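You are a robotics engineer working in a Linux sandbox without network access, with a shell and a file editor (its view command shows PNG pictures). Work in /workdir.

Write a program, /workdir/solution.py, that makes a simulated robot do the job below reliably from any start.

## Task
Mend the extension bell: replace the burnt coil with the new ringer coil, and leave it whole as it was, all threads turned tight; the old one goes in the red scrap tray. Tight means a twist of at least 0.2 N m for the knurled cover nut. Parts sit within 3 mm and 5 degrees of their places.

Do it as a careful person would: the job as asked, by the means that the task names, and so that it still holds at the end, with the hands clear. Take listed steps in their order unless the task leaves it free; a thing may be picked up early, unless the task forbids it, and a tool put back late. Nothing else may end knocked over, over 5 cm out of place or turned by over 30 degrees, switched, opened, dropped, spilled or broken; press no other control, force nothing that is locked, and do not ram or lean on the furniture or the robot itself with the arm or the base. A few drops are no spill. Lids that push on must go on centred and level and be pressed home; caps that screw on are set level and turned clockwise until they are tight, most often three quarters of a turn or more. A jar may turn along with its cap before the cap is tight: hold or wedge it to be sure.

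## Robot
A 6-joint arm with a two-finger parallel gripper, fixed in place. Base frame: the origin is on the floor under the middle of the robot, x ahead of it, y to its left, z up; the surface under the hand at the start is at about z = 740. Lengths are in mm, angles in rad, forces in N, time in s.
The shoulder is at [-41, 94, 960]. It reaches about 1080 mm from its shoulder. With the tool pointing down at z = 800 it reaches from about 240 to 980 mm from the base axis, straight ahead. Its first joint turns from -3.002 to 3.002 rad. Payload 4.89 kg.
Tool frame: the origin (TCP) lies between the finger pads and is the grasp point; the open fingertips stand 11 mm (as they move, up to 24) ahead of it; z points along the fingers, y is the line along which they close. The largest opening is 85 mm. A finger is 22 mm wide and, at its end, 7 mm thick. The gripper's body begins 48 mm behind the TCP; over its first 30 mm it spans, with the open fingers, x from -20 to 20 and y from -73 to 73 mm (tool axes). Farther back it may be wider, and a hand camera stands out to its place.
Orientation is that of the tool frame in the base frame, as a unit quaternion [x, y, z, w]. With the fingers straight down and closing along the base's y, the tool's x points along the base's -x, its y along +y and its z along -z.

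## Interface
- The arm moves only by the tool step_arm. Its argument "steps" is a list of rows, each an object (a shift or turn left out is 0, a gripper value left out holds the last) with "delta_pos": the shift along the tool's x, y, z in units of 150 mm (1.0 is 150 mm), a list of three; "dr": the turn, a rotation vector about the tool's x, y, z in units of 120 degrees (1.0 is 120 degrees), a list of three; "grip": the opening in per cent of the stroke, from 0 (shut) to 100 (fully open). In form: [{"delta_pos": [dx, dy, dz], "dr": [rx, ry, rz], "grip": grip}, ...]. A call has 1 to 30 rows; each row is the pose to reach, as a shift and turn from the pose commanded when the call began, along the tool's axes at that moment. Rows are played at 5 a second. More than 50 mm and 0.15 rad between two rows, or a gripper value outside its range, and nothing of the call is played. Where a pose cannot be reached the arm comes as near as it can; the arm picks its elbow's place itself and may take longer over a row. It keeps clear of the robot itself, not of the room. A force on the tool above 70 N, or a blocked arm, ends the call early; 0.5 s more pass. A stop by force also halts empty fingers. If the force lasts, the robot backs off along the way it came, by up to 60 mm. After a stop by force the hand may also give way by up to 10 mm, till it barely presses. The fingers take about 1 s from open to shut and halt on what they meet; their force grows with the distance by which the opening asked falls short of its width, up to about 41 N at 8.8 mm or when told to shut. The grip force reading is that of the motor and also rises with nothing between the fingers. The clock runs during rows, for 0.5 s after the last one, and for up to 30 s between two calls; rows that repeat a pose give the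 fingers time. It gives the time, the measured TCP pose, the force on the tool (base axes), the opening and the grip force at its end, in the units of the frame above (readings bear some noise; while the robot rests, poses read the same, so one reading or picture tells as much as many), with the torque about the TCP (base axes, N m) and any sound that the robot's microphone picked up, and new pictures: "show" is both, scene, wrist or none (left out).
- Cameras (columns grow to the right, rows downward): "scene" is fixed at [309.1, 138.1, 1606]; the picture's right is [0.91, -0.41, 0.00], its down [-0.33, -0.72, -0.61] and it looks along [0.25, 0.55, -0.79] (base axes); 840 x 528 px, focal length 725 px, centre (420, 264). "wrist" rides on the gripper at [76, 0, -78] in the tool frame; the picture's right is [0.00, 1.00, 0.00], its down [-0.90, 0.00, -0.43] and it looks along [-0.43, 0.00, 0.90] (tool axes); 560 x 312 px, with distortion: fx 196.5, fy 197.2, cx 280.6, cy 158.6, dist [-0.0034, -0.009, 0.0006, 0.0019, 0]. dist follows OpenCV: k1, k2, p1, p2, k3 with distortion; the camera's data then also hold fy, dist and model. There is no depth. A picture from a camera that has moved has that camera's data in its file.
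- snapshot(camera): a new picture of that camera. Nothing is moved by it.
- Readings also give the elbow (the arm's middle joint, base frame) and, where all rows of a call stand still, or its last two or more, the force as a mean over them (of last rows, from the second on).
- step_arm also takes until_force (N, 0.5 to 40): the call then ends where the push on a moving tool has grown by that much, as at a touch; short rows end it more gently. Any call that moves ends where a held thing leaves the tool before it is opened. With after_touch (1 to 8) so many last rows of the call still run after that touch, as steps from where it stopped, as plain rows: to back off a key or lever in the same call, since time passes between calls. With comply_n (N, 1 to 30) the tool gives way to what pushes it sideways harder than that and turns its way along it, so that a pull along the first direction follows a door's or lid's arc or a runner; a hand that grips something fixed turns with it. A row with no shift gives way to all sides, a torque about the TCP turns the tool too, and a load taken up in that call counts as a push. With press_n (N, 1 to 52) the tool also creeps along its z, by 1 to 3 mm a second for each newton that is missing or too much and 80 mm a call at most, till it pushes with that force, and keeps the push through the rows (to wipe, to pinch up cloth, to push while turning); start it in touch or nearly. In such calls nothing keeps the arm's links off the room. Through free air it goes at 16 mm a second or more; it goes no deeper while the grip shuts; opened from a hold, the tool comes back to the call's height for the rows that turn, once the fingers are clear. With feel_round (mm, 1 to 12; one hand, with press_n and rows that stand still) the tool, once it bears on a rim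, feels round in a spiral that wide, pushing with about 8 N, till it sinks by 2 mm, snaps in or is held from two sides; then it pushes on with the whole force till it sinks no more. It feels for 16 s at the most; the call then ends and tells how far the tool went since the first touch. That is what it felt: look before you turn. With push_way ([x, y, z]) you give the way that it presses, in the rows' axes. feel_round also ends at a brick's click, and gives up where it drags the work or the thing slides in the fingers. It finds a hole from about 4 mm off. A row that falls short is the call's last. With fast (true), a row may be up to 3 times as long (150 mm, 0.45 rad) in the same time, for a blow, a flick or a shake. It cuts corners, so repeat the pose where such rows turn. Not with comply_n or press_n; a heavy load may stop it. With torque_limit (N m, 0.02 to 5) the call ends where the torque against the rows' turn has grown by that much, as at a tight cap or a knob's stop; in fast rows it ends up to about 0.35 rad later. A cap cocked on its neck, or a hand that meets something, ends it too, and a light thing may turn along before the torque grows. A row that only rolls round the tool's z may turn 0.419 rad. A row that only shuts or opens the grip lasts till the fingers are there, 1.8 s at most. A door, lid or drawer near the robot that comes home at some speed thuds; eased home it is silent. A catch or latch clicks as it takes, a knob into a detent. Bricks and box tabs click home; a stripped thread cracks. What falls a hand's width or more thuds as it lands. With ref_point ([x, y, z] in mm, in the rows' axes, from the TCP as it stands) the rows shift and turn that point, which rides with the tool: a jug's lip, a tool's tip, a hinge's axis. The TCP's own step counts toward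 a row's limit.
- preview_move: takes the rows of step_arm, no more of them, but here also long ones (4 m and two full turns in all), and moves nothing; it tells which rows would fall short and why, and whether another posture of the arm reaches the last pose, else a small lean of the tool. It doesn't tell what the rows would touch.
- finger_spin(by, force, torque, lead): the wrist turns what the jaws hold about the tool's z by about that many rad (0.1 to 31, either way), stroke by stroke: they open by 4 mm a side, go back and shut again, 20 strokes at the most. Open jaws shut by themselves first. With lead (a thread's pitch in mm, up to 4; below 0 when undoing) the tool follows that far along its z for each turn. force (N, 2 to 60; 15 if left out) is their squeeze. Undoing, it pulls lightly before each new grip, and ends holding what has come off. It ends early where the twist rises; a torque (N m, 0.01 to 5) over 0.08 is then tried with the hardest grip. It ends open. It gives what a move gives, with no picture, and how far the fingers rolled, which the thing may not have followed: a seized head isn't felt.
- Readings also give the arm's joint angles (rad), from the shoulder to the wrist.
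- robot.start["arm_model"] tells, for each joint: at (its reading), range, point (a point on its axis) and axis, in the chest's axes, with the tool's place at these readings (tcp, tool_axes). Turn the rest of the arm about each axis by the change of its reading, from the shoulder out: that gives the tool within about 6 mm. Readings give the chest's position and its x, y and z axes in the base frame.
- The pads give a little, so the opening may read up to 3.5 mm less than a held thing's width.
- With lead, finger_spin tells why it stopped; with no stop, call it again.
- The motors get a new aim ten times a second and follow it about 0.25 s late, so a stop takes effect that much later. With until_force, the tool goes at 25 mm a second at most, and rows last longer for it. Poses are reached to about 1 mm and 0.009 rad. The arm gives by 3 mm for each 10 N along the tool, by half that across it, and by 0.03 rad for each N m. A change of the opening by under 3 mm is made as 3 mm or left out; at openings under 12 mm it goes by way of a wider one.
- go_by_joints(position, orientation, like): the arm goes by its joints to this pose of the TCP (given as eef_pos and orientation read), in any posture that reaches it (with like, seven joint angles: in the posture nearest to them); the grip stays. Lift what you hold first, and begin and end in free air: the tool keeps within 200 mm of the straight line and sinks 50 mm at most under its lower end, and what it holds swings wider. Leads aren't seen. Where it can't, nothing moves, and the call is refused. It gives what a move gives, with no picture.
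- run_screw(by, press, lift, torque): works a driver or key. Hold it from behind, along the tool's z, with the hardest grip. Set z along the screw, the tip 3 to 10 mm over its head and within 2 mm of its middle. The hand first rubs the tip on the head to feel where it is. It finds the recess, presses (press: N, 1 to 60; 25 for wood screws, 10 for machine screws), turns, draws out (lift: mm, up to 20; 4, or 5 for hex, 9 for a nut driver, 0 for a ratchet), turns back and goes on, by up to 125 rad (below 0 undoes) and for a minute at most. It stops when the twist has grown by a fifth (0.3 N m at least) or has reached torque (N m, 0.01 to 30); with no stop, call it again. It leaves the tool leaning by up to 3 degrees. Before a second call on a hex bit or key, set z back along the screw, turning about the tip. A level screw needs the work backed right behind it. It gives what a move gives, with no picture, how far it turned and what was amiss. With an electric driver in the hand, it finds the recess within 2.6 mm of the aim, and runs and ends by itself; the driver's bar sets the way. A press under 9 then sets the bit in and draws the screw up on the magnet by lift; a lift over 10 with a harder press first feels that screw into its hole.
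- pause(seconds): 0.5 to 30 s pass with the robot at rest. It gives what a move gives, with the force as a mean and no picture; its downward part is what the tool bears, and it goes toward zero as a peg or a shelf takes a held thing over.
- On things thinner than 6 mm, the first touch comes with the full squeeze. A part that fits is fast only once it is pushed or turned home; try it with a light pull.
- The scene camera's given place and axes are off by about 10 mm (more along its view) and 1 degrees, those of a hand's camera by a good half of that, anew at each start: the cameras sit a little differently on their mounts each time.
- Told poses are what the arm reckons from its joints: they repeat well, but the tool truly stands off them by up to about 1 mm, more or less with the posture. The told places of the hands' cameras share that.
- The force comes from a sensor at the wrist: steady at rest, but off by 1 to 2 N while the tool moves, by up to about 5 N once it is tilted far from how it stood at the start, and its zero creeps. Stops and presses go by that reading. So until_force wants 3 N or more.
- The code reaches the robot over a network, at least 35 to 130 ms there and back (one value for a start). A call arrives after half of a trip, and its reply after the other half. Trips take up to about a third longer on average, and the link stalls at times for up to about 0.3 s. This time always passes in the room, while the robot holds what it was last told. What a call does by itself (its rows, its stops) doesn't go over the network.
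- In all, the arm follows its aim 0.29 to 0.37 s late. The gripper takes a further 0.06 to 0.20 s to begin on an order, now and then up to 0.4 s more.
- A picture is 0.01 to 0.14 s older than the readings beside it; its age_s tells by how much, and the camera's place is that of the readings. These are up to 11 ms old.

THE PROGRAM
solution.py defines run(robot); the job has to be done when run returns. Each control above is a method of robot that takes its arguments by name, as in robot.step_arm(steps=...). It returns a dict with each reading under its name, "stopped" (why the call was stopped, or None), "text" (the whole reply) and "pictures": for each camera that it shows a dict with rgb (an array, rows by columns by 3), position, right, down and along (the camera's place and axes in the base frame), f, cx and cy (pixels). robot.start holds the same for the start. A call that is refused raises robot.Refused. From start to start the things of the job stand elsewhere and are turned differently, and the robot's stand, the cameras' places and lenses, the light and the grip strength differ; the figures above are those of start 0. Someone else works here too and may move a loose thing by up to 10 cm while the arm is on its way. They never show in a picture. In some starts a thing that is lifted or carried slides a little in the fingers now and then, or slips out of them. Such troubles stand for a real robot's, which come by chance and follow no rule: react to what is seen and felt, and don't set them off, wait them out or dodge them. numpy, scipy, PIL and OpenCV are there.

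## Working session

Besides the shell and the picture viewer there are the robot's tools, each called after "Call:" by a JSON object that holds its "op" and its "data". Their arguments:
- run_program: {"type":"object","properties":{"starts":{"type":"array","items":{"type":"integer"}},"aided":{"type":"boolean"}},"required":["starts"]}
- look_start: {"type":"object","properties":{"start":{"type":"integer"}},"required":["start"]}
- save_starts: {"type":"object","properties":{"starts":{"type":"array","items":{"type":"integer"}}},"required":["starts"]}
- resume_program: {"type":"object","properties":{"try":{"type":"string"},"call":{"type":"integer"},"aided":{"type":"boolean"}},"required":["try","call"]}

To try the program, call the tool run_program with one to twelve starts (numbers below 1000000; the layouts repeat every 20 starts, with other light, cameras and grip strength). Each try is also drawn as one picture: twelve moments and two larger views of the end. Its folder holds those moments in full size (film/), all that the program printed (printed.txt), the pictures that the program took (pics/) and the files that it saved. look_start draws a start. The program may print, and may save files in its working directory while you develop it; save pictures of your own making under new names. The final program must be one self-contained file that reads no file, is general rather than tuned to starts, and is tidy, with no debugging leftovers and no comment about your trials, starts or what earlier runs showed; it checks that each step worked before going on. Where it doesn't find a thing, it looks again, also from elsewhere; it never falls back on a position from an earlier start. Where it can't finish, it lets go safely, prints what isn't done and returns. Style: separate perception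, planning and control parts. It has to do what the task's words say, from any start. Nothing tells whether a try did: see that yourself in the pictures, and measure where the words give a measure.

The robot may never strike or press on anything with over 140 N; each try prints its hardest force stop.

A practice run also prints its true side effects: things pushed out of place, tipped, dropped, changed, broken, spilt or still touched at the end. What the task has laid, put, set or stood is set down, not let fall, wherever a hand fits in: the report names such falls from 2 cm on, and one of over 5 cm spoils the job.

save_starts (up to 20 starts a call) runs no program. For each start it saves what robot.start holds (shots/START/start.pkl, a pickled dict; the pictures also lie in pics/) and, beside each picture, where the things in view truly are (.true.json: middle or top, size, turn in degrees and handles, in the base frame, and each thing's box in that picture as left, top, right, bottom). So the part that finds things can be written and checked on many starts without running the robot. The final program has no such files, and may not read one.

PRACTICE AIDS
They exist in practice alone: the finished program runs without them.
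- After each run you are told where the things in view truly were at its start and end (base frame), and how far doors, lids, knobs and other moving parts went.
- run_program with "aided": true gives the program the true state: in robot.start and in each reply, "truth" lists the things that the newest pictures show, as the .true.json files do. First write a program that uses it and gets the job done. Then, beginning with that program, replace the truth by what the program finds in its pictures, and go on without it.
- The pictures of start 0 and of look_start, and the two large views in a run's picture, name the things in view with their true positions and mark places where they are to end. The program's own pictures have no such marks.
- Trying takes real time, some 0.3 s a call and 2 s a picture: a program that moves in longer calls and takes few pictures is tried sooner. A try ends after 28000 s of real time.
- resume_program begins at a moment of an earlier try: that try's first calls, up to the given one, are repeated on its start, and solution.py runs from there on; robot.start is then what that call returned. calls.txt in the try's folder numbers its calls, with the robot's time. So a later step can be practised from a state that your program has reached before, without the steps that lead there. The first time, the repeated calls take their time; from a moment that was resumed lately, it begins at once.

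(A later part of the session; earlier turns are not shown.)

```bash
cd /workdir; sed -n 420,490p src/c_percept.py; sed -n 1,270p src/d_plan.py
```

```text
        likely = supports[np.argsort(-shown)[:np.clip(np.sum(shown > 0.35), 80, 800)]]
        seeds.append(make_pose(likely[:, None] + height * Z, group).reshape(-1, 4, 4))

    def mark(poses, gap):
        return score(shape, poses, views, gap, lying=True) * plausibility(poses)

    leeway = np.array([4, 4, 4, 0.18, 0.18, 0.12])
    poses, _ = climb(mark, np.concatenate(seeds), leeway, keep=70, rounds=9)
    poses, _ = climb(mark, np.concatenate([look_alikes(shape, pose) for pose in poses]), 0.8 * leeway, keep=24, rounds=9)
    poses = np.array([poses[0]] + [refine(shape, pose, views, leeway, reaches=(3, 2)) for pose in poses[:3]])
    marks = mark(poses, 1.5)
    best = np.argmax(marks + (-0.04, 0, 0, 0))
    return poses[best], float(marks[best])


def cover_face(pose, normal, views):
    """How clearly a long face of the cover shows the slots, the hole of its top and the rim of its
    open side: each from -1 to 1, 0 if unseen."""
    points = 24.5 * normal + grid(spread(62, 2), spread(50, 2)) @ np.array([X, np.cross(normal, X)])
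    total, weights = np.zeros(3), 0.1
    for view in views:
        weight = unit(origin(view.pose) - place(pose, [24.5 * normal])[0]) @ pose[:3, :3] @ normal - 0.1
        pixels = view.project(points, pose).reshape(31, 25, 2)
        if weight > 0 and sample(view.clear, pixels).mean() > 0.95:
            light = sample(view.colour, pixels)[..., 2]
            across = light.mean(0)
            slots = across[[4, 5, -6, -5]].mean() - across[8:17].mean()
            hole = light[[10, 20, 15, 15], [12, 12, 8, 16]].min() - light[14:17, 11:14].min()
            rim = min(side[:3].max() - side[3:5].mean() for side in (across, across[::-1]))
            total += weight * np.clip(np.array([slots, hole, rim]) / (0.07, 0.1, 0.2) - 1, -1, 1)
            weights += weight
    return total / weights


def settled(shape, pose, views, support):
    """The pose laid exactly on a support of that height, either way up, if it nearly rests there."""
    rest = at_rest(shape, pose, support)
    change = difference(pose, rest)
    if not -4 < change[2] < 6 or np.linalg.norm(change[3:]) > 0.4:
        return pose
    rest, mark = max((locate(shape, way, views, RESTING) for way in (rest, upturned(rest))), key=lambda fit: fit[1])
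    sunk = change[2] > 1.5
    return rest if sunk or mark > score(shape, pose[None], views)[0] - 0.04 else pose


def right_way_up(shape, pose, views):
    """Settles what the outline leaves open: which of the thing's like faces is its top."""
    if shape is not COVER:
        ways = np.array([pose, upturned(pose)])
        return ways[np.argmax(score(shape, ways, views) if shape is NUT else ways[:, 2, 2])]
    slots, hole, rim = np.array([cover_face(pose, turn(k * math.pi / 2 * X) @ Z, views) for k in range(4)]).T

    def evidence(top):
        return slots[(top + 1) % 4] + slots[(top + 3) % 4] + hole[top] + max(rim[(top + 2) % 4], -0.2)

    return pose @ make_pose(axes=turn(max(range(4), key=evidence) * math.pi / 2 * X))


def chart(views, points):
    """For each point of the table's plane (rows x columns x 3): whether it is bare table, and
    whether something stands there or hides it."""
    seen, wood, floor = np.zeros((3,) + points.shape[:2])
    for view in views:
        pixels = view.project(points.reshape(-1, 3)).reshape(points.shape[:2] + (2,))
        clear, colour = sample(view.clear, pixels), sample(view.colour, pixels)
        seen += clear
        wood += clear * sample(view.likeness("wood"), pixels)
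        floor += clear * ((colour[..., 1] < -0.1) & (colour[..., 0] < 0.2))
    return wood > 0.5 * seen - 0.1 * np.sign(seen - 0.5), wood + floor < 0.5 * seen - 0.1


# ----------------------------------------------------------------------------------------------
# Planning
# ----------------------------------------------------------------------------------------------

class Site:
    """What is known of the table and the things on it, with maps in cells of 2 mm."""
    CELL, CELLS = 2.0, 700

    def __init__(self):
        self.bell = self.tray = None
        self.corner = np.zeros(2)
        self.bare = np.zeros((self.CELLS, self.CELLS), bool)
        self.foreign = np.zeros(self.bare.shape, np.float32)
        self.nut = Part("cover nut", NUT, STUD + 70 * Z, bite=13)
        self.cover = Part("coil cover", COVER, STUD + 37.5 * Z, bite=21)
        self.yoke = Part("yoke bar", YOKE, STUD + 52.5 * Z, bite=6.5)
        self.parts = [self.nut, self.cover, self.yoke]

    def seat_of(self, part):
        return self.bell @ make_pose(part.seat)

    def pose_of(self, part):
        return self.seat_of(part) if part.pose is None else part.pose

    def rise_of(self, part):
        """How far above its seat a part stands on its pins; None if it is not on them."""
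        offset = origin(self.pose_of(part)) - origin(self.seat_of(part))
        return offset[2] if np.linalg.norm(offset[:2]) < 3 and abs(offset[2]) < 10 else None

    def put(self, part, pose):
        """Notes where a part was seen. One that is squarely on its pins stands exactly over its seat."""
        part.pose, part.lost = pose, False
        rise, seat = self.rise_of(part), self.seat_of(part)
        aligned = part.shape.is_round or abs(pose[:3, 0] @ seat[:3, 1]) < math.sin(math.radians(4))
        if rise is not None and (part is self.nut or aligned and pose[2, 2] > 0.97):
            part.pose = shifted(seat, rise * Z) if rise > 2.5 else None

    def cells(self, points):
        return np.round((points[..., :2] - self.corner) / self.CELL).astype(np.int32).clip(0, self.CELLS - 1)

    def read(self, raster, points):
        cells = self.cells(points)
        return raster[cells[..., 1], cells[..., 0]]

    def footprint(self, points):
        mask = np.zeros(self.bare.shape, np.uint8)
        return cv2.fillConvexPoly(mask, cv2.convexHull(self.cells(points)), 1) > 0

    def widened(self, raster, margin):
        size = 2 * round(margin / self.CELL) + 1
        return cv2.dilate(np.float32(raster), cv2.getStructuringElement(cv2.MORPH_ELLIPSE, (size, size)))

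    def room(self, mask):
        """For each cell, the distance to the nearest one outside the mask."""
        return cv2.distanceTransform(np.uint8(mask), cv2.DIST_L2, 5) * self.CELL

    def survey(self, views):
        """Maps the bare table. Whatever is there besides the known things is taken to rise steeply
        from its border."""
        self.corner = origin(self.bell)[:2] - self.CELL * self.CELLS / 2
        steps = np.arange(self.CELLS) * self.CELL
        points = grid(steps + self.corner[0], steps + self.corner[1], (TABLE,)).reshape(self.CELLS, self.CELLS, 3)
        known = self.blocks() + ([] if self.tray is None else [place(self.tray, TRAY_RIM)])
        for view, block in itertools.product(views, known):
            view.hide(np.vstack([block, block * (1, 1, 0) + TABLE * Z]), 3)
        bare, taken = chart(views, points.transpose(1, 0, 2))
        bare |= self.widened(np.any([self.footprint(block) for block in known], axis=0), 25) > 0
        taken = self.room(self.widened(self.room(taken) > 5, 45)) > 40
        self.bare = (self.room(self.widened(bare, 5)) > 5) & ~taken
        self.foreign = np.float32(np.minimum(2 * self.room(taken) + 10, 280) * taken)

    def blocks(self, without=None):
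        """The bell and its parts, as points whose hull is filled up to their height."""
        parts = [part for part in self.parts if part is not without and not part.lost]
        return ([place(self.bell, block) for block in BELL_BLOCKS]
                + [place(self.pose_of(part), part.shape.corners) for part in parts])

    def heights(self, without=None):
        """Height above the table of the highest thing in each cell."""
        heights = self.foreign.copy()
        if self.bell is None:
            return heights
        if self.tray is not None:
            heights[self.footprint(place(self.tray, TRAY_RIM))] = TRAY_RIM[0, 2]
            heights[self.footprint(place(self.tray, TRAY_RIM * 0.88))] = TRAY_FLOOR
        for block in self.blocks(without):
            np.maximum(heights, block[:, 2].max() - TABLE, out=heights, where=self.footprint(block))
        return heights

    def open_table(self, reach):
        """Points of the table round the bell where nothing tall is known to stand."""
        points = square_about(origin(self.bell), reach, 4)
        return points[(self.read(self.foreign, points) < 90) & (self.read(self.heights() - self.foreign, points) < 5)]

    def supports(self, centre, reach, part):
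        """Points near the centre on which the part may have come to rest."""
        points = square_about(centre, reach, 5)
        heights = self.heights(part) * (self.foreign == 0)
        low, high = (self.read(raster, points) for raster in (-self.widened(-heights, 8), self.widened(heights, 8)))
        uneven = high - low > 8
        return np.vstack([points + low[:, None] * Z, points[uneven] + np.minimum(high, low + 16)[uneven, None] * Z])

    def support_under(self, pose, part):
        return TABLE + self.read(self.heights(part) * (self.foreign == 0), origin(pose))

    def veil(self, view, part):
        """Tells the view what the known things hide. Large foreign things and the cover's edges and
        slots are left out, as they look like steel parts."""
        view.ceiling[self.read(self.widened(self.foreign > 90, 48), view.table_points()) > 0] = TABLE + 24
        for block in self.blocks(part):
            top = block[block[:, 2] > block[:, 2].max() - 3]
            if len(top) > 2:
                view.roof(top)
        if part is self.yoke:
            for tip in PIN_TIPS:
                view.hide(place(self.bell, [tip, (*tip[:2], 57)]), 2)
        if part is not self.cover and not self.cover.lost:
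            corners = place(self.pose_of(self.cover), COVER.corners)
            view.clear[view.region(corners, 2) & ~view.region(corners[np.argsort(corners[:, 2])[4:]], -2)] = 0

    def plausibility(self, part, ruled_out):
        """A function that rates poses of the part: 0 where it would be afloat or inside something, and
        less than 1 on a pin's tip, among other things, or where it could not be taken before."""
        shape, heights = part.shape, self.heights(part) * (self.foreign == 0)
        solid = -self.widened(-heights, 6) * (part is not self.cover)
        props = self.widened(heights, max(shape.size) / 2)
        familiar = np.where(self.widened(self.bare, 15) > 0, 1, 0.8)
        others = [origin(self.pose_of(other)) for other in self.parts if other is not part and not other.lost]
        pins = place(self.bell, PIN_TIPS)

        def near(poses, points):
            return (np.linalg.norm(origin(poses)[:, None] - np.reshape(points, (-1, 3)), axis=-1) < 9).sum(1)

        def rate(poses):
            middle, bottom = origin(poses), lowest(shape, poses) - TABLE
            in_plate = np.all(np.abs(place(inverse(self.bell) @ poses, shape.corners)) < (86, 76, 8), axis=-1).any(1)
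            possible = ((bottom > -5) & (bottom < self.read(props, middle) + 9) & ~in_plate
                        & (middle[:, 2] - TABLE > self.read(solid, middle) + min(shape.size) / 2 - 4)
                        & (near(poses, others + ruled_out) == 0))
            off_pin = np.linalg.norm((middle[:, None] - pins)[..., :2], axis=-1).min(1)
            askew = shape.is_round & (off_pin < 13) & ((off_pin > 2.5) | (np.abs(poses[:, 2, 2]) < 0.93))
            return possible * self.read(familiar, middle) * 0.8 ** askew * 0.95 ** near(poses, part.doubted)

        return rate


class Kinematics:
    """The arm's joints, from the model that the robot gives of itself."""
    ELBOW, WRIST_BEND, ROLL = 2, 4, 5

    def __init__(self, start):
        model = start["arm_model"]
        self.moving = np.flatnonzero(np.any(model["axis"], axis=1))
        chest = make_pose(start["chest position"], np.transpose(start["chest axes"]))
        self.axes = unit(np.array(model["axis"])[self.moving] @ chest[:3, :3].T)
        self.points = place(chest, np.array(model["point"])[self.moving])
        self.home = chest @ make_pose(model["tcp"], Rotation.from_matrix(np.transpose(model["tool_axes"])).as_matrix())
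        self.rest = np.array(model["at"])[self.moving]
        self.limits = np.array(model["range"])[self.moving] + (0.12, -0.12)
        self.limits[self.ELBOW, 0] = 0.33
        self.limits[self.WRIST_BEND] = self.rest[self.WRIST_BEND] + np.array([-1.1, 1.1])

    def outward(self, point):
        """The level direction from the arm's foot to the point."""
        return unit((point - self.points[0]) * (1, 1, 0))

    def bearing(self, point):
        return math.atan2(*self.outward(point)[1::-1])

    def forward(self, joints):
        """The tool's pose, and each joint's point and axis."""
        motion, points, axes = np.eye(4), [], []
        for point, axis, rotation in zip(self.points, self.axes, turn(self.axes * (joints - self.rest)[:, None])):
            points.append(motion[:3, :3] @ point + motion[:3, 3])
            axes.append(motion[:3, :3] @ axis)
            motion = motion @ make_pose(point - rotation @ point, rotation)
        return motion @ self.home, np.array(points), np.array(axes)

    def solve(self, goal):
        """Joint angles, well within their ranges, that reach the goal in the usual posture, or None."""
        joints = self.rest.copy()
        slew = wrapped(self.bearing(origin(goal)) - self.bearing(origin(self.home)))
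        upright = make_pose(axes=swing(goal[:3, 2], -Z) @ goal[:3, :3])
        joints[0] += slew
        joints[self.ROLL] += slew - heading_of(upright) + heading_of(self.home)
        for _ in range(25):
            pose, points, axes = self.forward(joints)
            error = difference(pose, goal) * (1, 1, 1, 300, 300, 300)
            if np.linalg.norm(error) < 1:
                joints[self.ROLL] = wrapped(joints[self.ROLL])
                return joints if np.all((joints > self.limits[:, 0]) & (joints < self.limits[:, 1])) else None
            jacobian = np.hstack([np.cross(axes, origin(pose) - points), 300 * axes]).T
            step = np.linalg.solve(jacobian.T @ jacobian + 100 * np.eye(6), jacobian.T @ error)
            joints += step / max(1, np.abs(step).max() / 0.5)
            joints[self.ELBOW] = max(joints[self.ELBOW], 0.2)
        return None


@functools.lru_cache(maxsize=64)
def hand_points(*openings):
    """Points on the outside of the hand and its camera, in the tool frame."""
    points = [grid((-24, 0, 24), (-45, -15, 15, 45), (-46,)), grid((-36, 36), (-45, -15, 15, 45), (-64,)),
              grid((55, 80, 105), (-30, 0, 30), (-58,)), grid((112,), (-30, 0, 30), (-75, -110)),
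              *[circle(60, 16, -back * Z) for back in range(84, 190, 22)]]
    for opening, side in itertools.product(openings, (-1, 1)):
        tip, inner = fingertip(opening), opening / 2
        finger = [grid((-11, -4, 4, 11), (inner, inner + 7), (tip,)),
                  grid((-11, 0, 11), (inner, inner + 12), (tip - 18,)),
                  grid((-14, 0, 14), (inner, inner + 21), (tip - 39,)),
                  grid((-20, 0, 20), (inner + 33,), (tip - 58,))]
        points.append(np.vstack(finger) * (1, side, 1))
    return np.vstack(points)


def surface_points(shape):
    return np.vstack([shape.corners, shape.skin[:, 0], shape.edges[:, 0]])


def backed(tool, length):
    """The tool's pose drawn back along its fingers."""
    return shifted(tool, -length * tool[:3, 2])


@dataclass(eq=False)
class Grasp:
    in_hand: np.ndarray  # the part's pose in the tool frame
    up: np.ndarray       # the direction of its highest face, in the tool frame
    width: float
    opening: float
    cost: float
    square: bool         # straight from above, at its middle


def closing_directions(shape, pose):
    if not shape.is_round:
        axes = [axis for axis, size in zip(pose[:3, :3].T, shape.size) if size <= 80]
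    elif abs(pose[2, 2]) > 0.7:
        axes = list(circle(1, 24)[:12] @ pose[:3, :3].T)
    else:
        axes = [unit(np.cross(pose[:3, 2], Z)), pose[:3, 2]]
    return [side * axis for axis in axes for side in (-1, 1) if abs(axis[2]) < 0.7]


def grasps(part, pose, pitches):
    """Ways to take the part. A pitched hand takes it by the upper edge toward which it leans back."""
    shape = part.shape
    up = upward(shape, pose)
    for closing in closing_directions(shape, pose):
        if abs(closing @ up) > 0.5:
            continue
        along = np.cross(closing, up)
        across = shape.is_round or abs(closing @ pose[:3, 0]) < 0.5
        top, half_length, width = extent(shape, pose, up), extent(shape, pose, along), 2 * extent(shape, pose, closing)
        shallows = (0, 2.5, part.bite - 8) if min(part.bite, 2 * top) > 16 else (0, 2.5)
        for pitch, slide, shallow, gap in itertools.product(pitches, (0, -1, 1), shallows, (16, 7)):
            if pitch and shallow > 3:
                continue
            ahead = -math.cos(pitch) * up - math.sin(pitch) * along
            if pitch:
                # Only the pads' lower corners reach a flat thing.
                back = -11 * math.sin(pitch) if top < 10 else math.copysign(max(half_length - 14, 0), pitch)
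                depth = min(6, (top - 11 * abs(math.sin(pitch)) - 1.5) / math.cos(pitch))
                tips = max(top - 14, 0) * up + back * along + depth * ahead
            else:
                tips = (top - min(part.bite, 2 * top - 2.5)) * up
            tips = tips + slide * max(5, 0.4 * half_length) * along - shallow * ahead
            axes = np.column_stack([np.cross(closing, ahead), closing, ahead])
            tool = make_pose(origin(pose) + tips - fingertip(width) * ahead, axes)
            cost = pitch ** 2 + abs(slide) + 0.3 * math.sqrt(shallow) + 0.3 * (gap < 10) + 3 * (width > 70)
            square = across and not pitch and not slide and shallow < 3
```

```bash
cd /workdir; sed -n 270,510p src/d_plan.py
```

```text
            square = across and not pitch and not slide and shallow < 3
            yield Grasp(inverse(tool) @ pose, up @ axes, width, min(width + gap, 85), cost, square)


def turns_to_upright(shape, up):
    """Quarter turns in the jaws that right a part whose own direction up points upward."""
    if shape is COVER:
        return 0 if up[2] > 0.7 else 1 if abs(up[0]) > 0.7 else 2
    if shape is NUT:
        return 0 if up[2] > 0.7 else 1 if up[2] > -0.7 else 2
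    return 0 if abs(up[2]) > 0.7 else 1


def set_down_pose(shape, in_hand, up, heading, point):
    """The tool's pose that stands the held thing on the point, with its direction up upward."""
    axes = pointing_down(heading) @ swing(up, -Z) @ in_hand[:3, :3]
    return make_pose(point + extent(shape, make_pose(axes=axes), Z) * Z, axes) @ inverse(in_hand)


def harmless_drop(shape):
    return 9 if shape is NUT else 2


def can_set_down(shape, grasp, up):
    """Whether the hand keeps off a bare table when it stands the thing on it with that direction upward."""
    hand_depth = -(hand_points(round(grasp.width), round(grasp.opening)) @ up).min()
    return hand_depth + 1 + origin(grasp.in_hand) @ up - extent(shape, grasp.in_hand, up) < harmless_drop(shape)


class Planner:
    """Chooses viewpoints, grasps, places to set things down and the ways between them."""
    PITCHES = tuple(np.radians([0, 12, -12, 24, -24, 35, -35, 45, -45, 55, -55]))
    MOST_LEAN = math.radians(57)

    def __init__(self, site, kinematics):
        self.site, self.kinematics = site, kinematics

    def terrain(self, without, margin):
        return self.site.widened(self.site.heights(without), margin)

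    def clearance(self, terrain, poses, points):
        points = place(poses, points)
        return (points[..., 2] - TABLE - self.site.read(terrain, points)).min(-1)

    def posture(self, terrain, tool):
        """Joint angles for the pose, if it is in reach with the wrist clear of the terrain."""
        joints = self.kinematics.solve(tool)
        if joints is None:
            return None
        wrist = np.vstack([circle(45, 6, point - 65 * Z) for point in self.kinematics.forward(joints)[1][3:5]])
        return joints if self.clearance(terrain, np.eye(4), wrist) > 5 else None

    def workable(self, terrain, tool, rise=45):
        """Whether the tool can come to the pose along its fingers, and from that high."""
        back = backed(tool, 45)
        poses = tool, back, shifted(back, (rise + 45 * tool[2, 2] + 40 * math.hypot(*tool[:2, 2])) * Z)
        return (self.clearance(terrain, back, hand_points(0)) > 0
                and all(self.posture(terrain, pose) is not None for pose in poses))

    def roll_at(self, tool):
        """How far the last joint is from the middle of its range when the tool points down like this."""
        return abs(wrapped(self.kinematics.bearing(origin(tool)) + math.pi - 0.15 - heading_of(tool)))

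    def viewpoint(self, target, roll, height, offset=(0, 0), without=None):
        """A pose, as near as may be over the target, from which to look at it; None if there is none."""
        terrain, hand = self.terrain(without, 15), hand_points(85)
        axes = pointing_down(self.kinematics.bearing(target) + math.pi + roll)
        over = np.array([*target[:2], TABLE + height]) + axes[:, :2] @ offset
        for back, rise in sorted(itertools.product(range(0, 260, 20), range(0, 100, 20)), key=sum):
            tool = make_pose(over - back * self.kinematics.outward(target) + rise * Z, axes)
            if self.clearance(terrain, tool, hand) > 20 and self.posture(terrain, tool) is not None:
                return tool
        return None

    def detour(self, tool):
        """How far outward a pose that is too near the arm's foot has to be moved."""
        outward = self.kinematics.outward(origin(tool))
        return next((length for length in range(0, 100, 15)
                     if self.kinematics.solve(shifted(tool, length * outward)) is not None), 0)

    def route(self, start, joints, goal, points, without, margin):
        """Poses from above the start to above the goal that keep the points just clear of the terrain."""
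        final = self.kinematics.solve(goal)
        lean = Rotation.from_matrix(swing(start[:3, 2], goal[:3, 2])).as_rotvec()
        roll = heading_of(make_pose(axes=(turn(lean) @ start[:3, :3]).T @ goal[:3, :3]))
        if final is not None:
            change = final - joints
            roll += 2 * math.pi * round((change[Kinematics.ROLL] - change[0] - roll) / (2 * math.pi))
        count = math.ceil(max(distance(start, goal) / 22, (np.linalg.norm(lean) + abs(roll)) / 0.13, 1))
        share = np.linspace(0, 1, count + 1)[:, None]
        poses = make_pose(origin(start) + share * (origin(goal) - origin(start)),
                          turn(share * lean) @ start[:3, :3] @ turn(share * roll * Z))
        outward = np.array([self.kinematics.outward(point) for point in origin(poses)])
        detour = ramped(np.array([self.detour(pose) for pose in poses]), 15)
        poses = shifted(poses, np.minimum(detour, 15 * count * np.minimum(share, 1 - share)[:, 0])[:, None] * outward)
        needed = poses[:, 2, 3] + margin - self.clearance(self.terrain(without, 12), poses, points)
        poses[:, 2, 3] = ramped(np.maximum(ndimage.maximum_filter1d(needed, 3), poses[:, 2, 3]), 20)
        return poses

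    def clear_grasps(self, part, pose, pitches):
        """The grasps whose hand keeps off the other things, with the tool's pose for each. A grasp costs
        more if it is cramped, if the camera cannot see the part, or if it has failed before."""
        tight, snug, wide = (self.terrain(part, margin) for margin in (2, 6, 20))
        sight = np.linspace(20 * Z, (76, 0, -100), 12)[2:-3]
        for grasp in grasps(part, pose, pitches):
            tool, hand = pose @ inverse(grasp.in_hand), hand_points(round(grasp.width), round(grasp.opening))
            if tool[2, 2] < -math.cos(self.MOST_LEAN) and self.clearance(tight, tool, hand) > 0.8:
                grasp.cost += (1.5 * (self.clearance(snug, tool, hand) < 0.8)
                               + 0.25 * (self.clearance(wide, tool, hand) < 0.8)
                               + 0.5 * (self.clearance(tight, tool, sight) < 0)
                               + 4 * sum(np.abs((old - tool) * (40, 40, 40, 1)).max() < 8 for old in part.failed))
                yield grasp, tool

    def square_grasp(self, part, pose=None, upright=True):
        """The best grasp from straight above, of an upright part if that is asked; None if there is none."""
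        pose = self.site.pose_of(part) if pose is None else pose
        if upright and turns_to_upright(part.shape, pose[2, :3]):
            return None
        options = [(grasp, tool) for grasp, tool in self.clear_grasps(part, pose, (0,)) if grasp.square]
        options.sort(key=lambda option: option[0].cost + 0.1 * self.roll_at(option[1]))
        terrain = self.terrain(part, 2)
        return next((grasp for grasp, tool in options if self.workable(terrain, tool)), None)

    def free_spots(self, part, near, room):
        """Points of bare table near a place that have about that much room round them, the best first."""
        site = self.site
        points = square_about(origin(site.bell), 450, 10)
        free = site.read(site.room(site.bare & (site.heights(part) == 0)), points)
        inland = site.read(site.room(ndimage.binary_fill_holes(site.bare)), points)
        radius = np.linalg.norm((points - self.kinematics.points[0])[:, :2], axis=1)
        past_gongs = place(inverse(site.bell), points)[:, 1] + 20
        cost = (np.linalg.norm((points - near)[:, :2], axis=1) + 6 * (room - free).clip(0) + 2 * (110 - inland).clip(0)
                + 0.5 * past_gongs.clip(0) + 4 * (radius - 790).clip(0) + 2 * (380 - radius).clip(0))
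        cost[free < max(part.shape.size) / 2 + 12] = np.inf
        for _ in range(6):
            if np.isfinite(cost.min()):
                best = points[cost.argmin()]
                yield best
                cost[np.linalg.norm(points - best, axis=1) < 50] = np.inf

    def set_downs(self, part, in_hand, up, opening, points, heading):
        """Workable tool poses that stand the held part on one of the points, turned as little as may be
        from the heading. Where the fingers would meet the table first, the part stays a little above it."""
        terrain = self.terrain(part, 5)
        hand = hand_points(round(2 * extent(part.shape, in_hand, Y)), round(opening))
        for point, change in itertools.product(points, sorted(np.radians(np.arange(-150, 181, 30)), key=abs)):
            tool = set_down_pose(part.shape, in_hand, up, heading + change, point)
            short = max(0, 1 - self.clearance(terrain, tool, hand))
            if short < harmless_drop(part.shape) and self.workable(terrain, tool):
                yield shifted(tool, short * Z)

    def regrasps(self, part, pose):
        """Grasps with the direction to turn upward, those first that bring the part nearest to upright.
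        A yoke on its edge is only tipped past its balance."""
        options, now = [], turns_to_upright(part.shape, pose[2, :3])
        turns = turn([0 * Y, math.pi / 2 * Y, -math.pi / 2 * Y] + [0.84 * X, -0.84 * X] * (part.shape is YOKE))
        for grasp, tool in self.clear_grasps(part, pose, self.PITCHES):
            for up in turns @ grasp.up:
                lean = math.acos(np.clip(-up[2], -1, 1))
                left = turns_to_upright(part.shape, up @ grasp.in_hand[:3, :3])
                if lean < 1.17 and left <= now and grasp.cost < 4.5 and can_set_down(part.shape, grasp, up):
                    cost = 6 * left + grasp.cost + lean ** 2 + 0.02 * self.roll_at(tool)
                    options.append((cost, left, grasp, tool, up))
        return [option[1:] for option in sorted(options, key=lambda option: option[0])]

    def can_go_on(self, part, pose, terrain):
        """Whether a part set down like this can be taken for fitting, or be turned further."""
        left = turns_to_upright(part.shape, pose[2, :3])
        if not left:
            return self.square_grasp(part, pose) is not None
        better = [tool for after, _, tool, _ in self.regrasps(part, pose) if after < left]
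        return any(self.workable(terrain, tool) for tool in better[:16])

    def regrasp(self, part):
        """A grasp, the tool's pose that then sets the part down where and how it is easier to take, and
        the direction in the tool frame that then points up. None if there is no such grasp."""
        pose, terrain = self.site.pose_of(part), self.terrain(part, 2)
        spots = list(self.free_spots(part, origin(pose), 115))[:3]
        tried = set()
        for _, grasp, tool, up in self.regrasps(part, pose):
            key = tuple(np.round(np.concatenate([tool[:3, 1:3].ravel(), up]), 1))
            if key not in tried and self.workable(terrain, tool):
                for goal in self.set_downs(part, grasp.in_hand, up, grasp.opening, spots, heading_of(tool)):
                    if self.can_go_on(part, at_rest(part.shape, goal @ grasp.in_hand, TABLE), terrain):
                        return grasp, goal, up
            tried.add(key)
        return None

    def drags(self, part):
        """Level shifts that would bring the part into the open, the most promising first."""
        site, pose = self.site, self.site.pose_of(part)
        heights, points = site.heights(part), place(pose, surface_points(part.shape))
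        room = site.room((heights < points[:, 2].min() - TABLE + 4) & (site.bare | (heights > 0)))

        def cost(shift):
            moved = points + np.linspace(0, 1, 8)[:, None, None] * shift
            overlap = (site.read(heights, moved) > moved[..., 2] - TABLE + 4).mean(1)
            return 300 * overlap.mean() + 0.1 * np.linalg.norm(shift) - site.read(room, moved[-1]).clip(0, 30).mean()

        ways = flat_pose(np.zeros(3), heading_of(site.bell) + np.radians(np.arange(0, 360, 22.5)))[:, :3, 0]
        return sorted(np.vstack([length * ways for length in (20, 35, 50, 70)]), key=cost)[:16]

    def dragging(self, part):
        """The tool's pose that has the shut fingertips on the part's top, and the shift to drag it by."""
        pose, terrain, hand = self.site.pose_of(part), self.terrain(part, 2), hand_points(0)
        top = origin(pose) + extent(part.shape, pose, Z) * Z
        options = []
        for heading, lean, aside in grid(np.radians(np.arange(0, 360, 15)), (0, -0.25, 0.25), (0, -5, 5)):
            axes = pointing_down(heading_of(self.site.bell) + heading)
            tool = backed(make_pose(top + aside * axes[:, 1], axes @ turn(lean * X)), fingertip(0))
            options.append((4 * abs(lean) + 0.2 * abs(aside) + 0.2 * self.roll_at(tool), tool))
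        tools = np.array([tool for _, tool in sorted(options, key=lambda option: option[0])])
        for shift in self.drags(part):
            ways = shifted(tools[:, None], np.outer(np.linspace(0, 1, 8), shift))
            for tool in tools[self.clearance(terrain, ways, hand).min(1) > 0]:
                if self.workable(terrain, tool):
                    return tool, shift
        raise Trouble(f"there is no way to take the {part.name} where it lies")

    def fitting_pose(self, part, in_hand, heading):
        """The tool's pose that has the held part on its seat."""
        axes = levelled(part.shape, make_pose(axes=pointing_down(heading) @ in_hand[:3, :3]))[:3, :3]
        return make_pose(origin(self.site.seat_of(part)), axes) @ inverse(in_hand)

    def fitting_turn(self, part, in_hand):
        """0 or pi: the tool's heading relative to the bell's. The parts go back the way round they
        were; over a coil, the camera stays above the plate."""
        if part.shape is COIL:
            first = math.pi * (part.seat[0] > 0)
        elif part.shape is NUT:
            over = make_pose(origin(self.site.bell), pointing_down(heading_of(self.site.bell)))
            first = math.pi * (self.roll_at(over) > math.pi / 2)
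        else:
            first = math.pi * (in_hand[0, 0] < 0)
        terrain = self.terrain(part, 2)
        for half_turn in (first, math.pi - first):
            if self.workable(terrain, self.fitting_pose(part, in_hand, heading_of(self.site.bell) + half_turn), 70):
                return half_turn
        raise Trouble("the bell is out of reach")
```

```bash
cd /workdir; sed -n 1,370p src/e_control.py
```

```text
# ----------------------------------------------------------------------------------------------
# Control
# ----------------------------------------------------------------------------------------------

class Slipped(Trouble):
    """The held thing has left the fingers."""


class Arm:
    """Moves the tool to poses in the base frame, and watches the grip on what it holds."""

    def __init__(self, robot, kinematics):
        self.robot, self.moving = robot, kinematics.moving
        self.held_width = None
        self._read(robot.start)
        self.aim = self.pose

    def _read(self, reply):
        self.pose = make_pose(reply["eef_pos"], Rotation.from_quat(reply["orientation"]).as_matrix())
        self.joints = np.array(reply["joint angles"])[self.moving]
        self.opening = reply["gripper_width"]
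        self.force, self.torque = np.array(reply["force"]), np.array(reply["ft_torque"])

    @property
    def roll(self):
        return self.joints[Kinematics.ROLL]

    def _row(self, pose, opening):
        change = difference(np.eye(4), inverse(self.aim) @ pose)
        row = {"delta_pos": (change[:3] / 150).tolist(), "dr": (change[3:] / math.radians(120)).tolist()}
        return row if opening is None else {**row, "grip": min(100.0, opening / 0.85)}

    def play(self, poses, opening=None, **options):
        """Runs through the poses, one a row. Returns whether a stop that was asked for ended the move."""
        for first in range(0, len(poses), 30):
            batch = poses[first:first + 30]
            reply = self.robot.step_arm(steps=[self._row(pose, opening) for pose in batch], **options)
            self._read(reply)
            error = difference(batch[-1], self.pose)
            arrived = not reply["stopped"] and np.linalg.norm(error[:3]) < 6 and np.linalg.norm(error[3:]) < 0.06
            # Rows are relative, so in free air the aim is kept from drifting off the measured pose.
            drift = 0.25 * error * (np.linalg.norm(self.force) < 2.5)
            self.aim = nudged(batch[-1], drift) if arrived and "press_n" not in options else self.pose
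            if self.held_width and (self.opening < self.held_width - 4 or "left the tool" in (reply["stopped"] or "")):
                self.held_width = None
                raise Slipped("it slipped out of the fingers")
            if reply["stopped"] and options:
                return True
            if not arrived and "press_n" not in options:
                raise Trouble("the arm did not get there")
        return False

    def _line(self, goal, step):
        change = difference(self.aim, goal)
        count = math.ceil(max(np.linalg.norm(change[:3]) / step, np.linalg.norm(change[3:]) / 0.13, 1))
        return list(nudged(self.aim, np.arange(1, count + 1)[:, None] / count * change))

    def move(self, goal, opening=None):
        self.play(self._line(goal, 25) + [goal], opening)

    def feel(self, goal, force=4.0):
        """Moves slowly toward the goal. Returns whether it met something on the way."""
        start, way = self.aim, difference(self.aim, goal)
        if not self.play(self._line(goal, 3), until_force=force):
            return False
        share = (origin(self.pose) - origin(start)) @ way[:3] / (way[:3] @ way[:3] + 1e-6)
        self.aim = nudged(start, np.clip(share, 0, 1) * way)
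        return True

    def feel_for_hole(self):
        self.play([self.aim] * 3, press_n=8, feel_round=3, push_way=(-self.aim[2, :3]).tolist())

    def spin(self, to, advance=0.0, step=0.4, **options):
        """Rolls the tool until the last joint stands at an angle, and advances it along its axis."""
        angle, start = to - self.roll, self.aim
        count = max(1, math.ceil(abs(angle) / step))
        share = np.arange(1, count + 1)[:, None] / count
        poses = start @ make_pose(share * advance * Z, turn(share * angle * Z))
        per_call = int(3.0 / step)
        return any(self.play(list(poses[i:i + per_call]), **options) for i in range(0, count, per_call))

    def grip(self, width):
        """Shuts the fingers hard. Returns whether they hold something of that width."""
        self.play([self.aim], 0)
        self.held_width = self.opening if -3.5 < self.opening - width < 2.5 else None
        return self.held_width is not None

    def open(self, opening):
        self.held_width = None
        self.play([self.aim], opening)

    def picture(self, camera):
        return self.robot.snapshot(camera=camera)["pictures"][camera]


class Hand:
    """The arm with what it carries, moving clear of the things on the table."""

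    def __init__(self, arm, site, planner):
        self.arm, self.site, self.planner = arm, site, planner
        self.part = self.in_hand = self.as_taken = self.up = self.release_opening = None

    def points(self, opening=None):
        points = hand_points(self.arm.opening, opening or self.arm.opening)
        if self.part:
            points = np.vstack([points, place(self.in_hand, surface_points(self.part.shape))])
        return points

    def above(self, tool, margin=8.0):
        """The pose raised until the hand and its load are clear to move sideways."""
        clearance = self.planner.clearance(self.planner.terrain(self.part, 12), tool, self.points())
        return shifted(tool, max(0, margin - clearance) * Z)

    def travel(self, goal, opening=None):
        arm = self.arm
        poses = self.planner.route(arm.aim, arm.joints, goal, self.points(opening), self.part, 7.5 if self.part else 15)
        if distance(poses[0], arm.aim) > 2:
            arm.move(poses[0])
        arm.play(list(poses[1:]) + [poses[-1]], opening)
        if distance(poses[-1], goal) > 0.5:
            arm.move(goal)

    def hold(self, part, pose, grasp):
        """Notes that the fingers have shut on the part, which lay at that pose."""
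        self.part, self.up, self.release_opening = part, grasp.up, grasp.opening
        part.doubted = part.failed = ()
        self.in_hand = self.as_taken = inverse(self.arm.pose) @ pose
        self.in_hand[1, 3] = 0

    def let_go(self):
        """Notes where the part was when it left the fingers."""
        part, self.part = self.part, None
        part.pose = self.arm.pose @ self.in_hand
        return part


class Scout:
    """Takes the camera to where it can see a thing, and keeps the site up to date."""

    def __init__(self, hand):
        self.hand, self.arm, self.site, self.planner = hand, hand.arm, hand.site, hand.planner
        self.mount = Mount()

    def _hide_fingers(self, view, tool, opening):
        for block in finger_blocks(opening):
            view.hide(place(tool, block))
        return view

    def look(self):
        return self._hide_fingers(View(self.arm.picture("wrist"), self.mount), self.arm.pose, self.arm.opening)

    def look_from(self, target, stations):
        """Views of the target from stations: roll, height and offset in the tool's x and y."""
        views = []
        for roll, height, offset in stations:
            viewpoint = self.planner.viewpoint(target, roll, height, offset, self.hand.part)
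            if viewpoint is not None:
                self.hand.travel(viewpoint, None if self.hand.part else 85)
                views.append(self.look())
                self._hide_load(views[-1])
        return views

    def look_round(self, target, height, offset=0):
        rolls = sorted((-2.0, 0.0, 2.0), key=lambda roll: roll * self.arm.roll)
        return self.look_from(target, [(roll, height, (offset, 0)) for roll in rolls])

    def _hide_load(self, view):
        if self.hand.part:
            view.hide(place(self.arm.pose @ self.hand.in_hand, self.hand.part.shape.corners), 4)

    def _places_about(self, centre):
        """The centre, then places ever farther round it that are over the table."""
        places = np.vstack([circle(170, 6, centre), circle(330, 10, centre)])
        on_table = self.site.read(self.site.widened(self.site.bare, 40), places) > 0
        return [centre] + list(places[on_table])

    def _bell_hints(self):
        """Places where the bell may stand: as seen from afar, then all along the table."""
        if self.site.bell is not None:
            yield origin(self.site.bell)
        views = [View(self.arm.picture("scene"), Mount()), self.look()]
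        sightings = [seek_pattern(BELL_PATTERN, [view], (500, 0), 1000) for view in views]
        for pose, mark in sorted(sightings, key=lambda sighting: -sighting[1]):
            if mark > 0.4:
                yield origin(pose)
        for bearing in (0, 0.45, 0.9, 1.35, -0.45, -0.9, -1.35):
            yield np.array([650 * math.cos(bearing), 650 * math.sin(bearing), TABLE])

    def _sight_bell(self, height):
        for hint in self._bell_hints():
            views = self.look_from(hint, [(0.0, height, (0, 0))])
            if views:
                pose, mark = seek_pattern(BELL_PATTERN, views, hint, 300)
                if mark > 0.6:
                    return pose, views
        raise GiveUp("the bell was not found")

    def survey(self):
        """Finds the bell, calibrates the camera on it and maps the table. Returns the views."""
        for _ in range(3):
            self.mount.error = np.eye(4)
            bell, wide = self._sight_bell(240)
            self.site.bell, centre = bell, origin(bell)
            wide += self.look_from(centre, [(-1.05, 240, (0, 0))])
            close = self.look_from(centre, [(roll, 135, (-25, side)) for roll in (-2.1, 0, 2.1) for side in (-45, 45)])
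            wide += self.look_from(centre, [(1.05, 240, (0, 0))])
            self.site.bell = calibrate(seek_pattern(BELL_PATTERN, wide + close, centre, 40)[0], wide + close)
            if all(outline_support(self.site.bell, [view]) >= 12 for view in wide + close):
                self.site.survey(wide + close)
                return wide + close
        raise GiveUp("the bell could not be measured")

    def track_bell(self, views):
        """Corrects the bell's pose from views of it. Returns whether it is still about where it was."""
        bell = refine(PLATE, self.site.bell, views, np.array([2, 2, 1e-3, 1e-5, 1e-5, 0.015]), reaches=(7, 4, 2, 2))
        if outline_support(bell, views) < 20:
            return False
        self.site.bell = bell
        return True

    def find_bell_again(self):
        bell, views = self._sight_bell(200)
        self.site.bell = bell
        if not self.track_bell(views + self.look_round(origin(bell), 150)):
            raise Trouble("the bell could not be measured")

    def sight_tray(self, views, centre, reach):
        """Notes the tray's pose, if the views show it near the centre. Returns whether they do."""
        pose, mark = seek_pattern(TRAY_PATTERN, views, centre, reach) if views else (None, 0)
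        if mark > 0.75:
            self.site.tray = pose
        return mark > 0.75

    def find_tray(self, views=()):
        centre = origin(self.site.bell if self.site.tray is None else self.site.tray)
        if not self.sight_tray(views, centre, 500) and not any(
                self.sight_tray(self.look_round(spot, 220), spot, 300) for spot in self._places_about(centre)):
            raise GiveUp("the scrap tray was not found")

    def find_new_coil(self, views):
        """The new coil as a part; it is still lost if the views do not show it."""
        pose, mark = seek_standing(COIL, views, self.site.open_table(500))
        coil = Part("new coil", COIL, STUD + 32 * Z, bite=20, pose=self.site.bell, lost=True)
        if mark > RECOGNISED:
            coil.pose, coil.lost = pose, False
        self.site.parts.append(coil)
        return coil

    def tell_coils_apart(self):
        """Finds out which of the two fitted coils is the burnt one, and returns it as a part."""
        views = self.look_round(origin(self.site.bell @ make_pose(STUD)), 115)
        if not self.track_bell(views):
            self.find_bell_again()
            raise Trouble("the bell has been moved")
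        seats = np.array([STUD + side * CORE_SPACING * X + 32 * Z for side in (-1, 1)])
        burnt, sound = (score(shape, self.site.bell @ make_pose(seats), views) for shape in (BURNT_COIL, COIL))
        side = int(np.argmax(burnt - sound))
        if burnt[side] < max(sound[side], 0.4) or sound[1 - side] < burnt[1 - side]:
            raise Trouble("no burnt coil is to be seen")
        coil = Part("burnt coil", BURNT_COIL, seats[side], bite=20)
        self.site.parts += [coil, Part("sound coil", COIL, seats[1 - side], bite=20)]
        return coil

    def _seek(self, part, views, centre, reach, ruled_out=()):
        site = self.site
        for view in views:
            site.veil(view, part)
        guesses = [shifted(site.seat_of(part), rise * Z) for rise in range(0, 32, 4)] + [site.pose_of(part)]
        plausibility = site.plausibility(part, list(ruled_out))
        return seek(part.shape, views, site.supports(centre, reach, part), guesses, plausibility)

    def _look_closely(self, part, pose, far_views):
        """The pose and the score of a part that seemed to lie at this pose."""
        site, last = self.site, self.site.pose_of(part)
        part.pose, part.lost = pose, False
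        try:
            views = self.look_round(origin(pose), pose[2, 3] - TABLE + 80, 30) or far_views
        finally:
            part.pose, part.lost = last, True
        pose, mark = self._seek(part, views, origin(pose), 25)
        pose = settled(part.shape, pose, views, site.support_under(pose, part))
        pose = right_way_up(part.shape, pose, views + far_views)
        return pose if pose[:3, 0] @ last[:3, 0] > 0 else half_turned(pose), mark

    def _check_surroundings(self, spot, views):
        """Finds the bell and the cover anew if the views do not show them where they were."""
        cover = self.site.cover
        if distance(make_pose(spot), self.site.bell) < 130 and not self.track_bell(views):
            self.find_bell_again()
        if cover.pose is not None and not cover.lost:
            clear = [view for view in views if not is_hidden(COVER, cover.pose, view)]
            if len(clear) > 1 and locate(COVER, cover.pose, clear, SEATED)[1] < RECOGNISED - 0.15:
                cover.lost = True
                self.hunt(cover)

    def hunt(self, part):
        """Searches for a lost part, however it lies, and makes sure of it from close by. The longer
        the search has gone on, the less clear a sighting will do."""
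        examined, best, best_mark = [], None, 0.0
        for count, spot in enumerate(self._places_about(origin(self.site.pose_of(part)))):
            views = self.look_round(spot, 155)
            self._check_surroundings(spot, views)
            for _ in range(3 if views else 0):
                seeming, mark = self._seek(part, views, spot, 170, examined)
                if mark < max(RECOGNISED - 0.12, best_mark - 0.15):
                    break
                examined.append(origin(seeming))
                pose, mark = self._look_closely(part, seeming, views)
                if mark > best_mark:
                    best, best_mark = pose, mark
                if mark > RECOGNISED + 0.15:
                    break
            if best_mark > RECOGNISED + 0.08 - 0.02 * count:
                break
        if best_mark < RECOGNISED - 0.1:
            raise GiveUp(f"the {part.name} was not found")
        self.site.put(part, best)

    def _look_at(self, part):
        """A view for checking on the part."""
        view = self.look()
        if self.site.rise_of(part) is None:
            self.site.veil(view, part)
        return view

    def confirm(self, part):
        """The part's pose as seen from here. Raises Trouble if it is not where it should be."""
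        view, on_pins = self._look_at(part), self.site.rise_of(part) is not None
        if on_pins:
            self.track_bell([view])
        expected = self.site.pose_of(part)
        if is_hidden(part.shape, expected, view):
            return expected
        (pose, mark), (off, off_mark) = (locate(part.shape, expected, [view], leeway) for leeway in (SEATED, RESTING))
        if off_mark > mark + 0.08 or on_pins and off_mark > mark and distance(off, expected) < distance(pose, expected):
            pose, mark = off, off_mark
        if mark < RECOGNISED - (0.1 if view.pose[2, 2] < -0.7 else 0.2) or on_pins and distance(pose, expected) > 3.5:
            raise Trouble(f"the {part.name} is not where it was")
        if not on_pins and mark > RECOGNISED - 0.05:
            part.pose = pose
        return self.site.pose_of(part)

    def between_fingers(self, part, expected):
        """Whether the part may still be at that pose, now that the fingers are round it."""
        view = self._look_at(part)
        return is_hidden(part.shape, expected, view) or locate(part.shape, expected, [view], SEATED)[1] > 0.3

    def check_load(self):
        """Measures how the part sits in the fingers. Returns the view with the part left out."""
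        hand, view, tool = self.hand, self.look(), self.arm.pose
        (pose, mark), (slid, slid_mark) = (locate(hand.part.shape, tool @ hand.as_taken, [view], leeway, tool[:3, :3])
                                           for leeway in (HELD, SLID))
        if slid_mark > mark + 0.08:
            pose, mark = slid, slid_mark
        if mark > RECOGNISED - 0.05:
            hand.in_hand = inverse(tool) @ pose
        self._hide_load(view)
        return view


class Fitter:
    """Takes, sets down, fits and screws the parts, and checks each of these."""
    PITCH = 1.0          # of the stud's thread
    FREE_RISE = 6.0      # how far above its seat the nut leaves the thread
    ROLL_LIMIT = 2.85
    TIGHT, WELL_TIGHT = 0.24, 0.33

    def __init__(self, hand, scout):
        self.hand, self.scout = hand, scout
        self.arm, self.site, self.planner = hand.arm, hand.site, hand.planner
```

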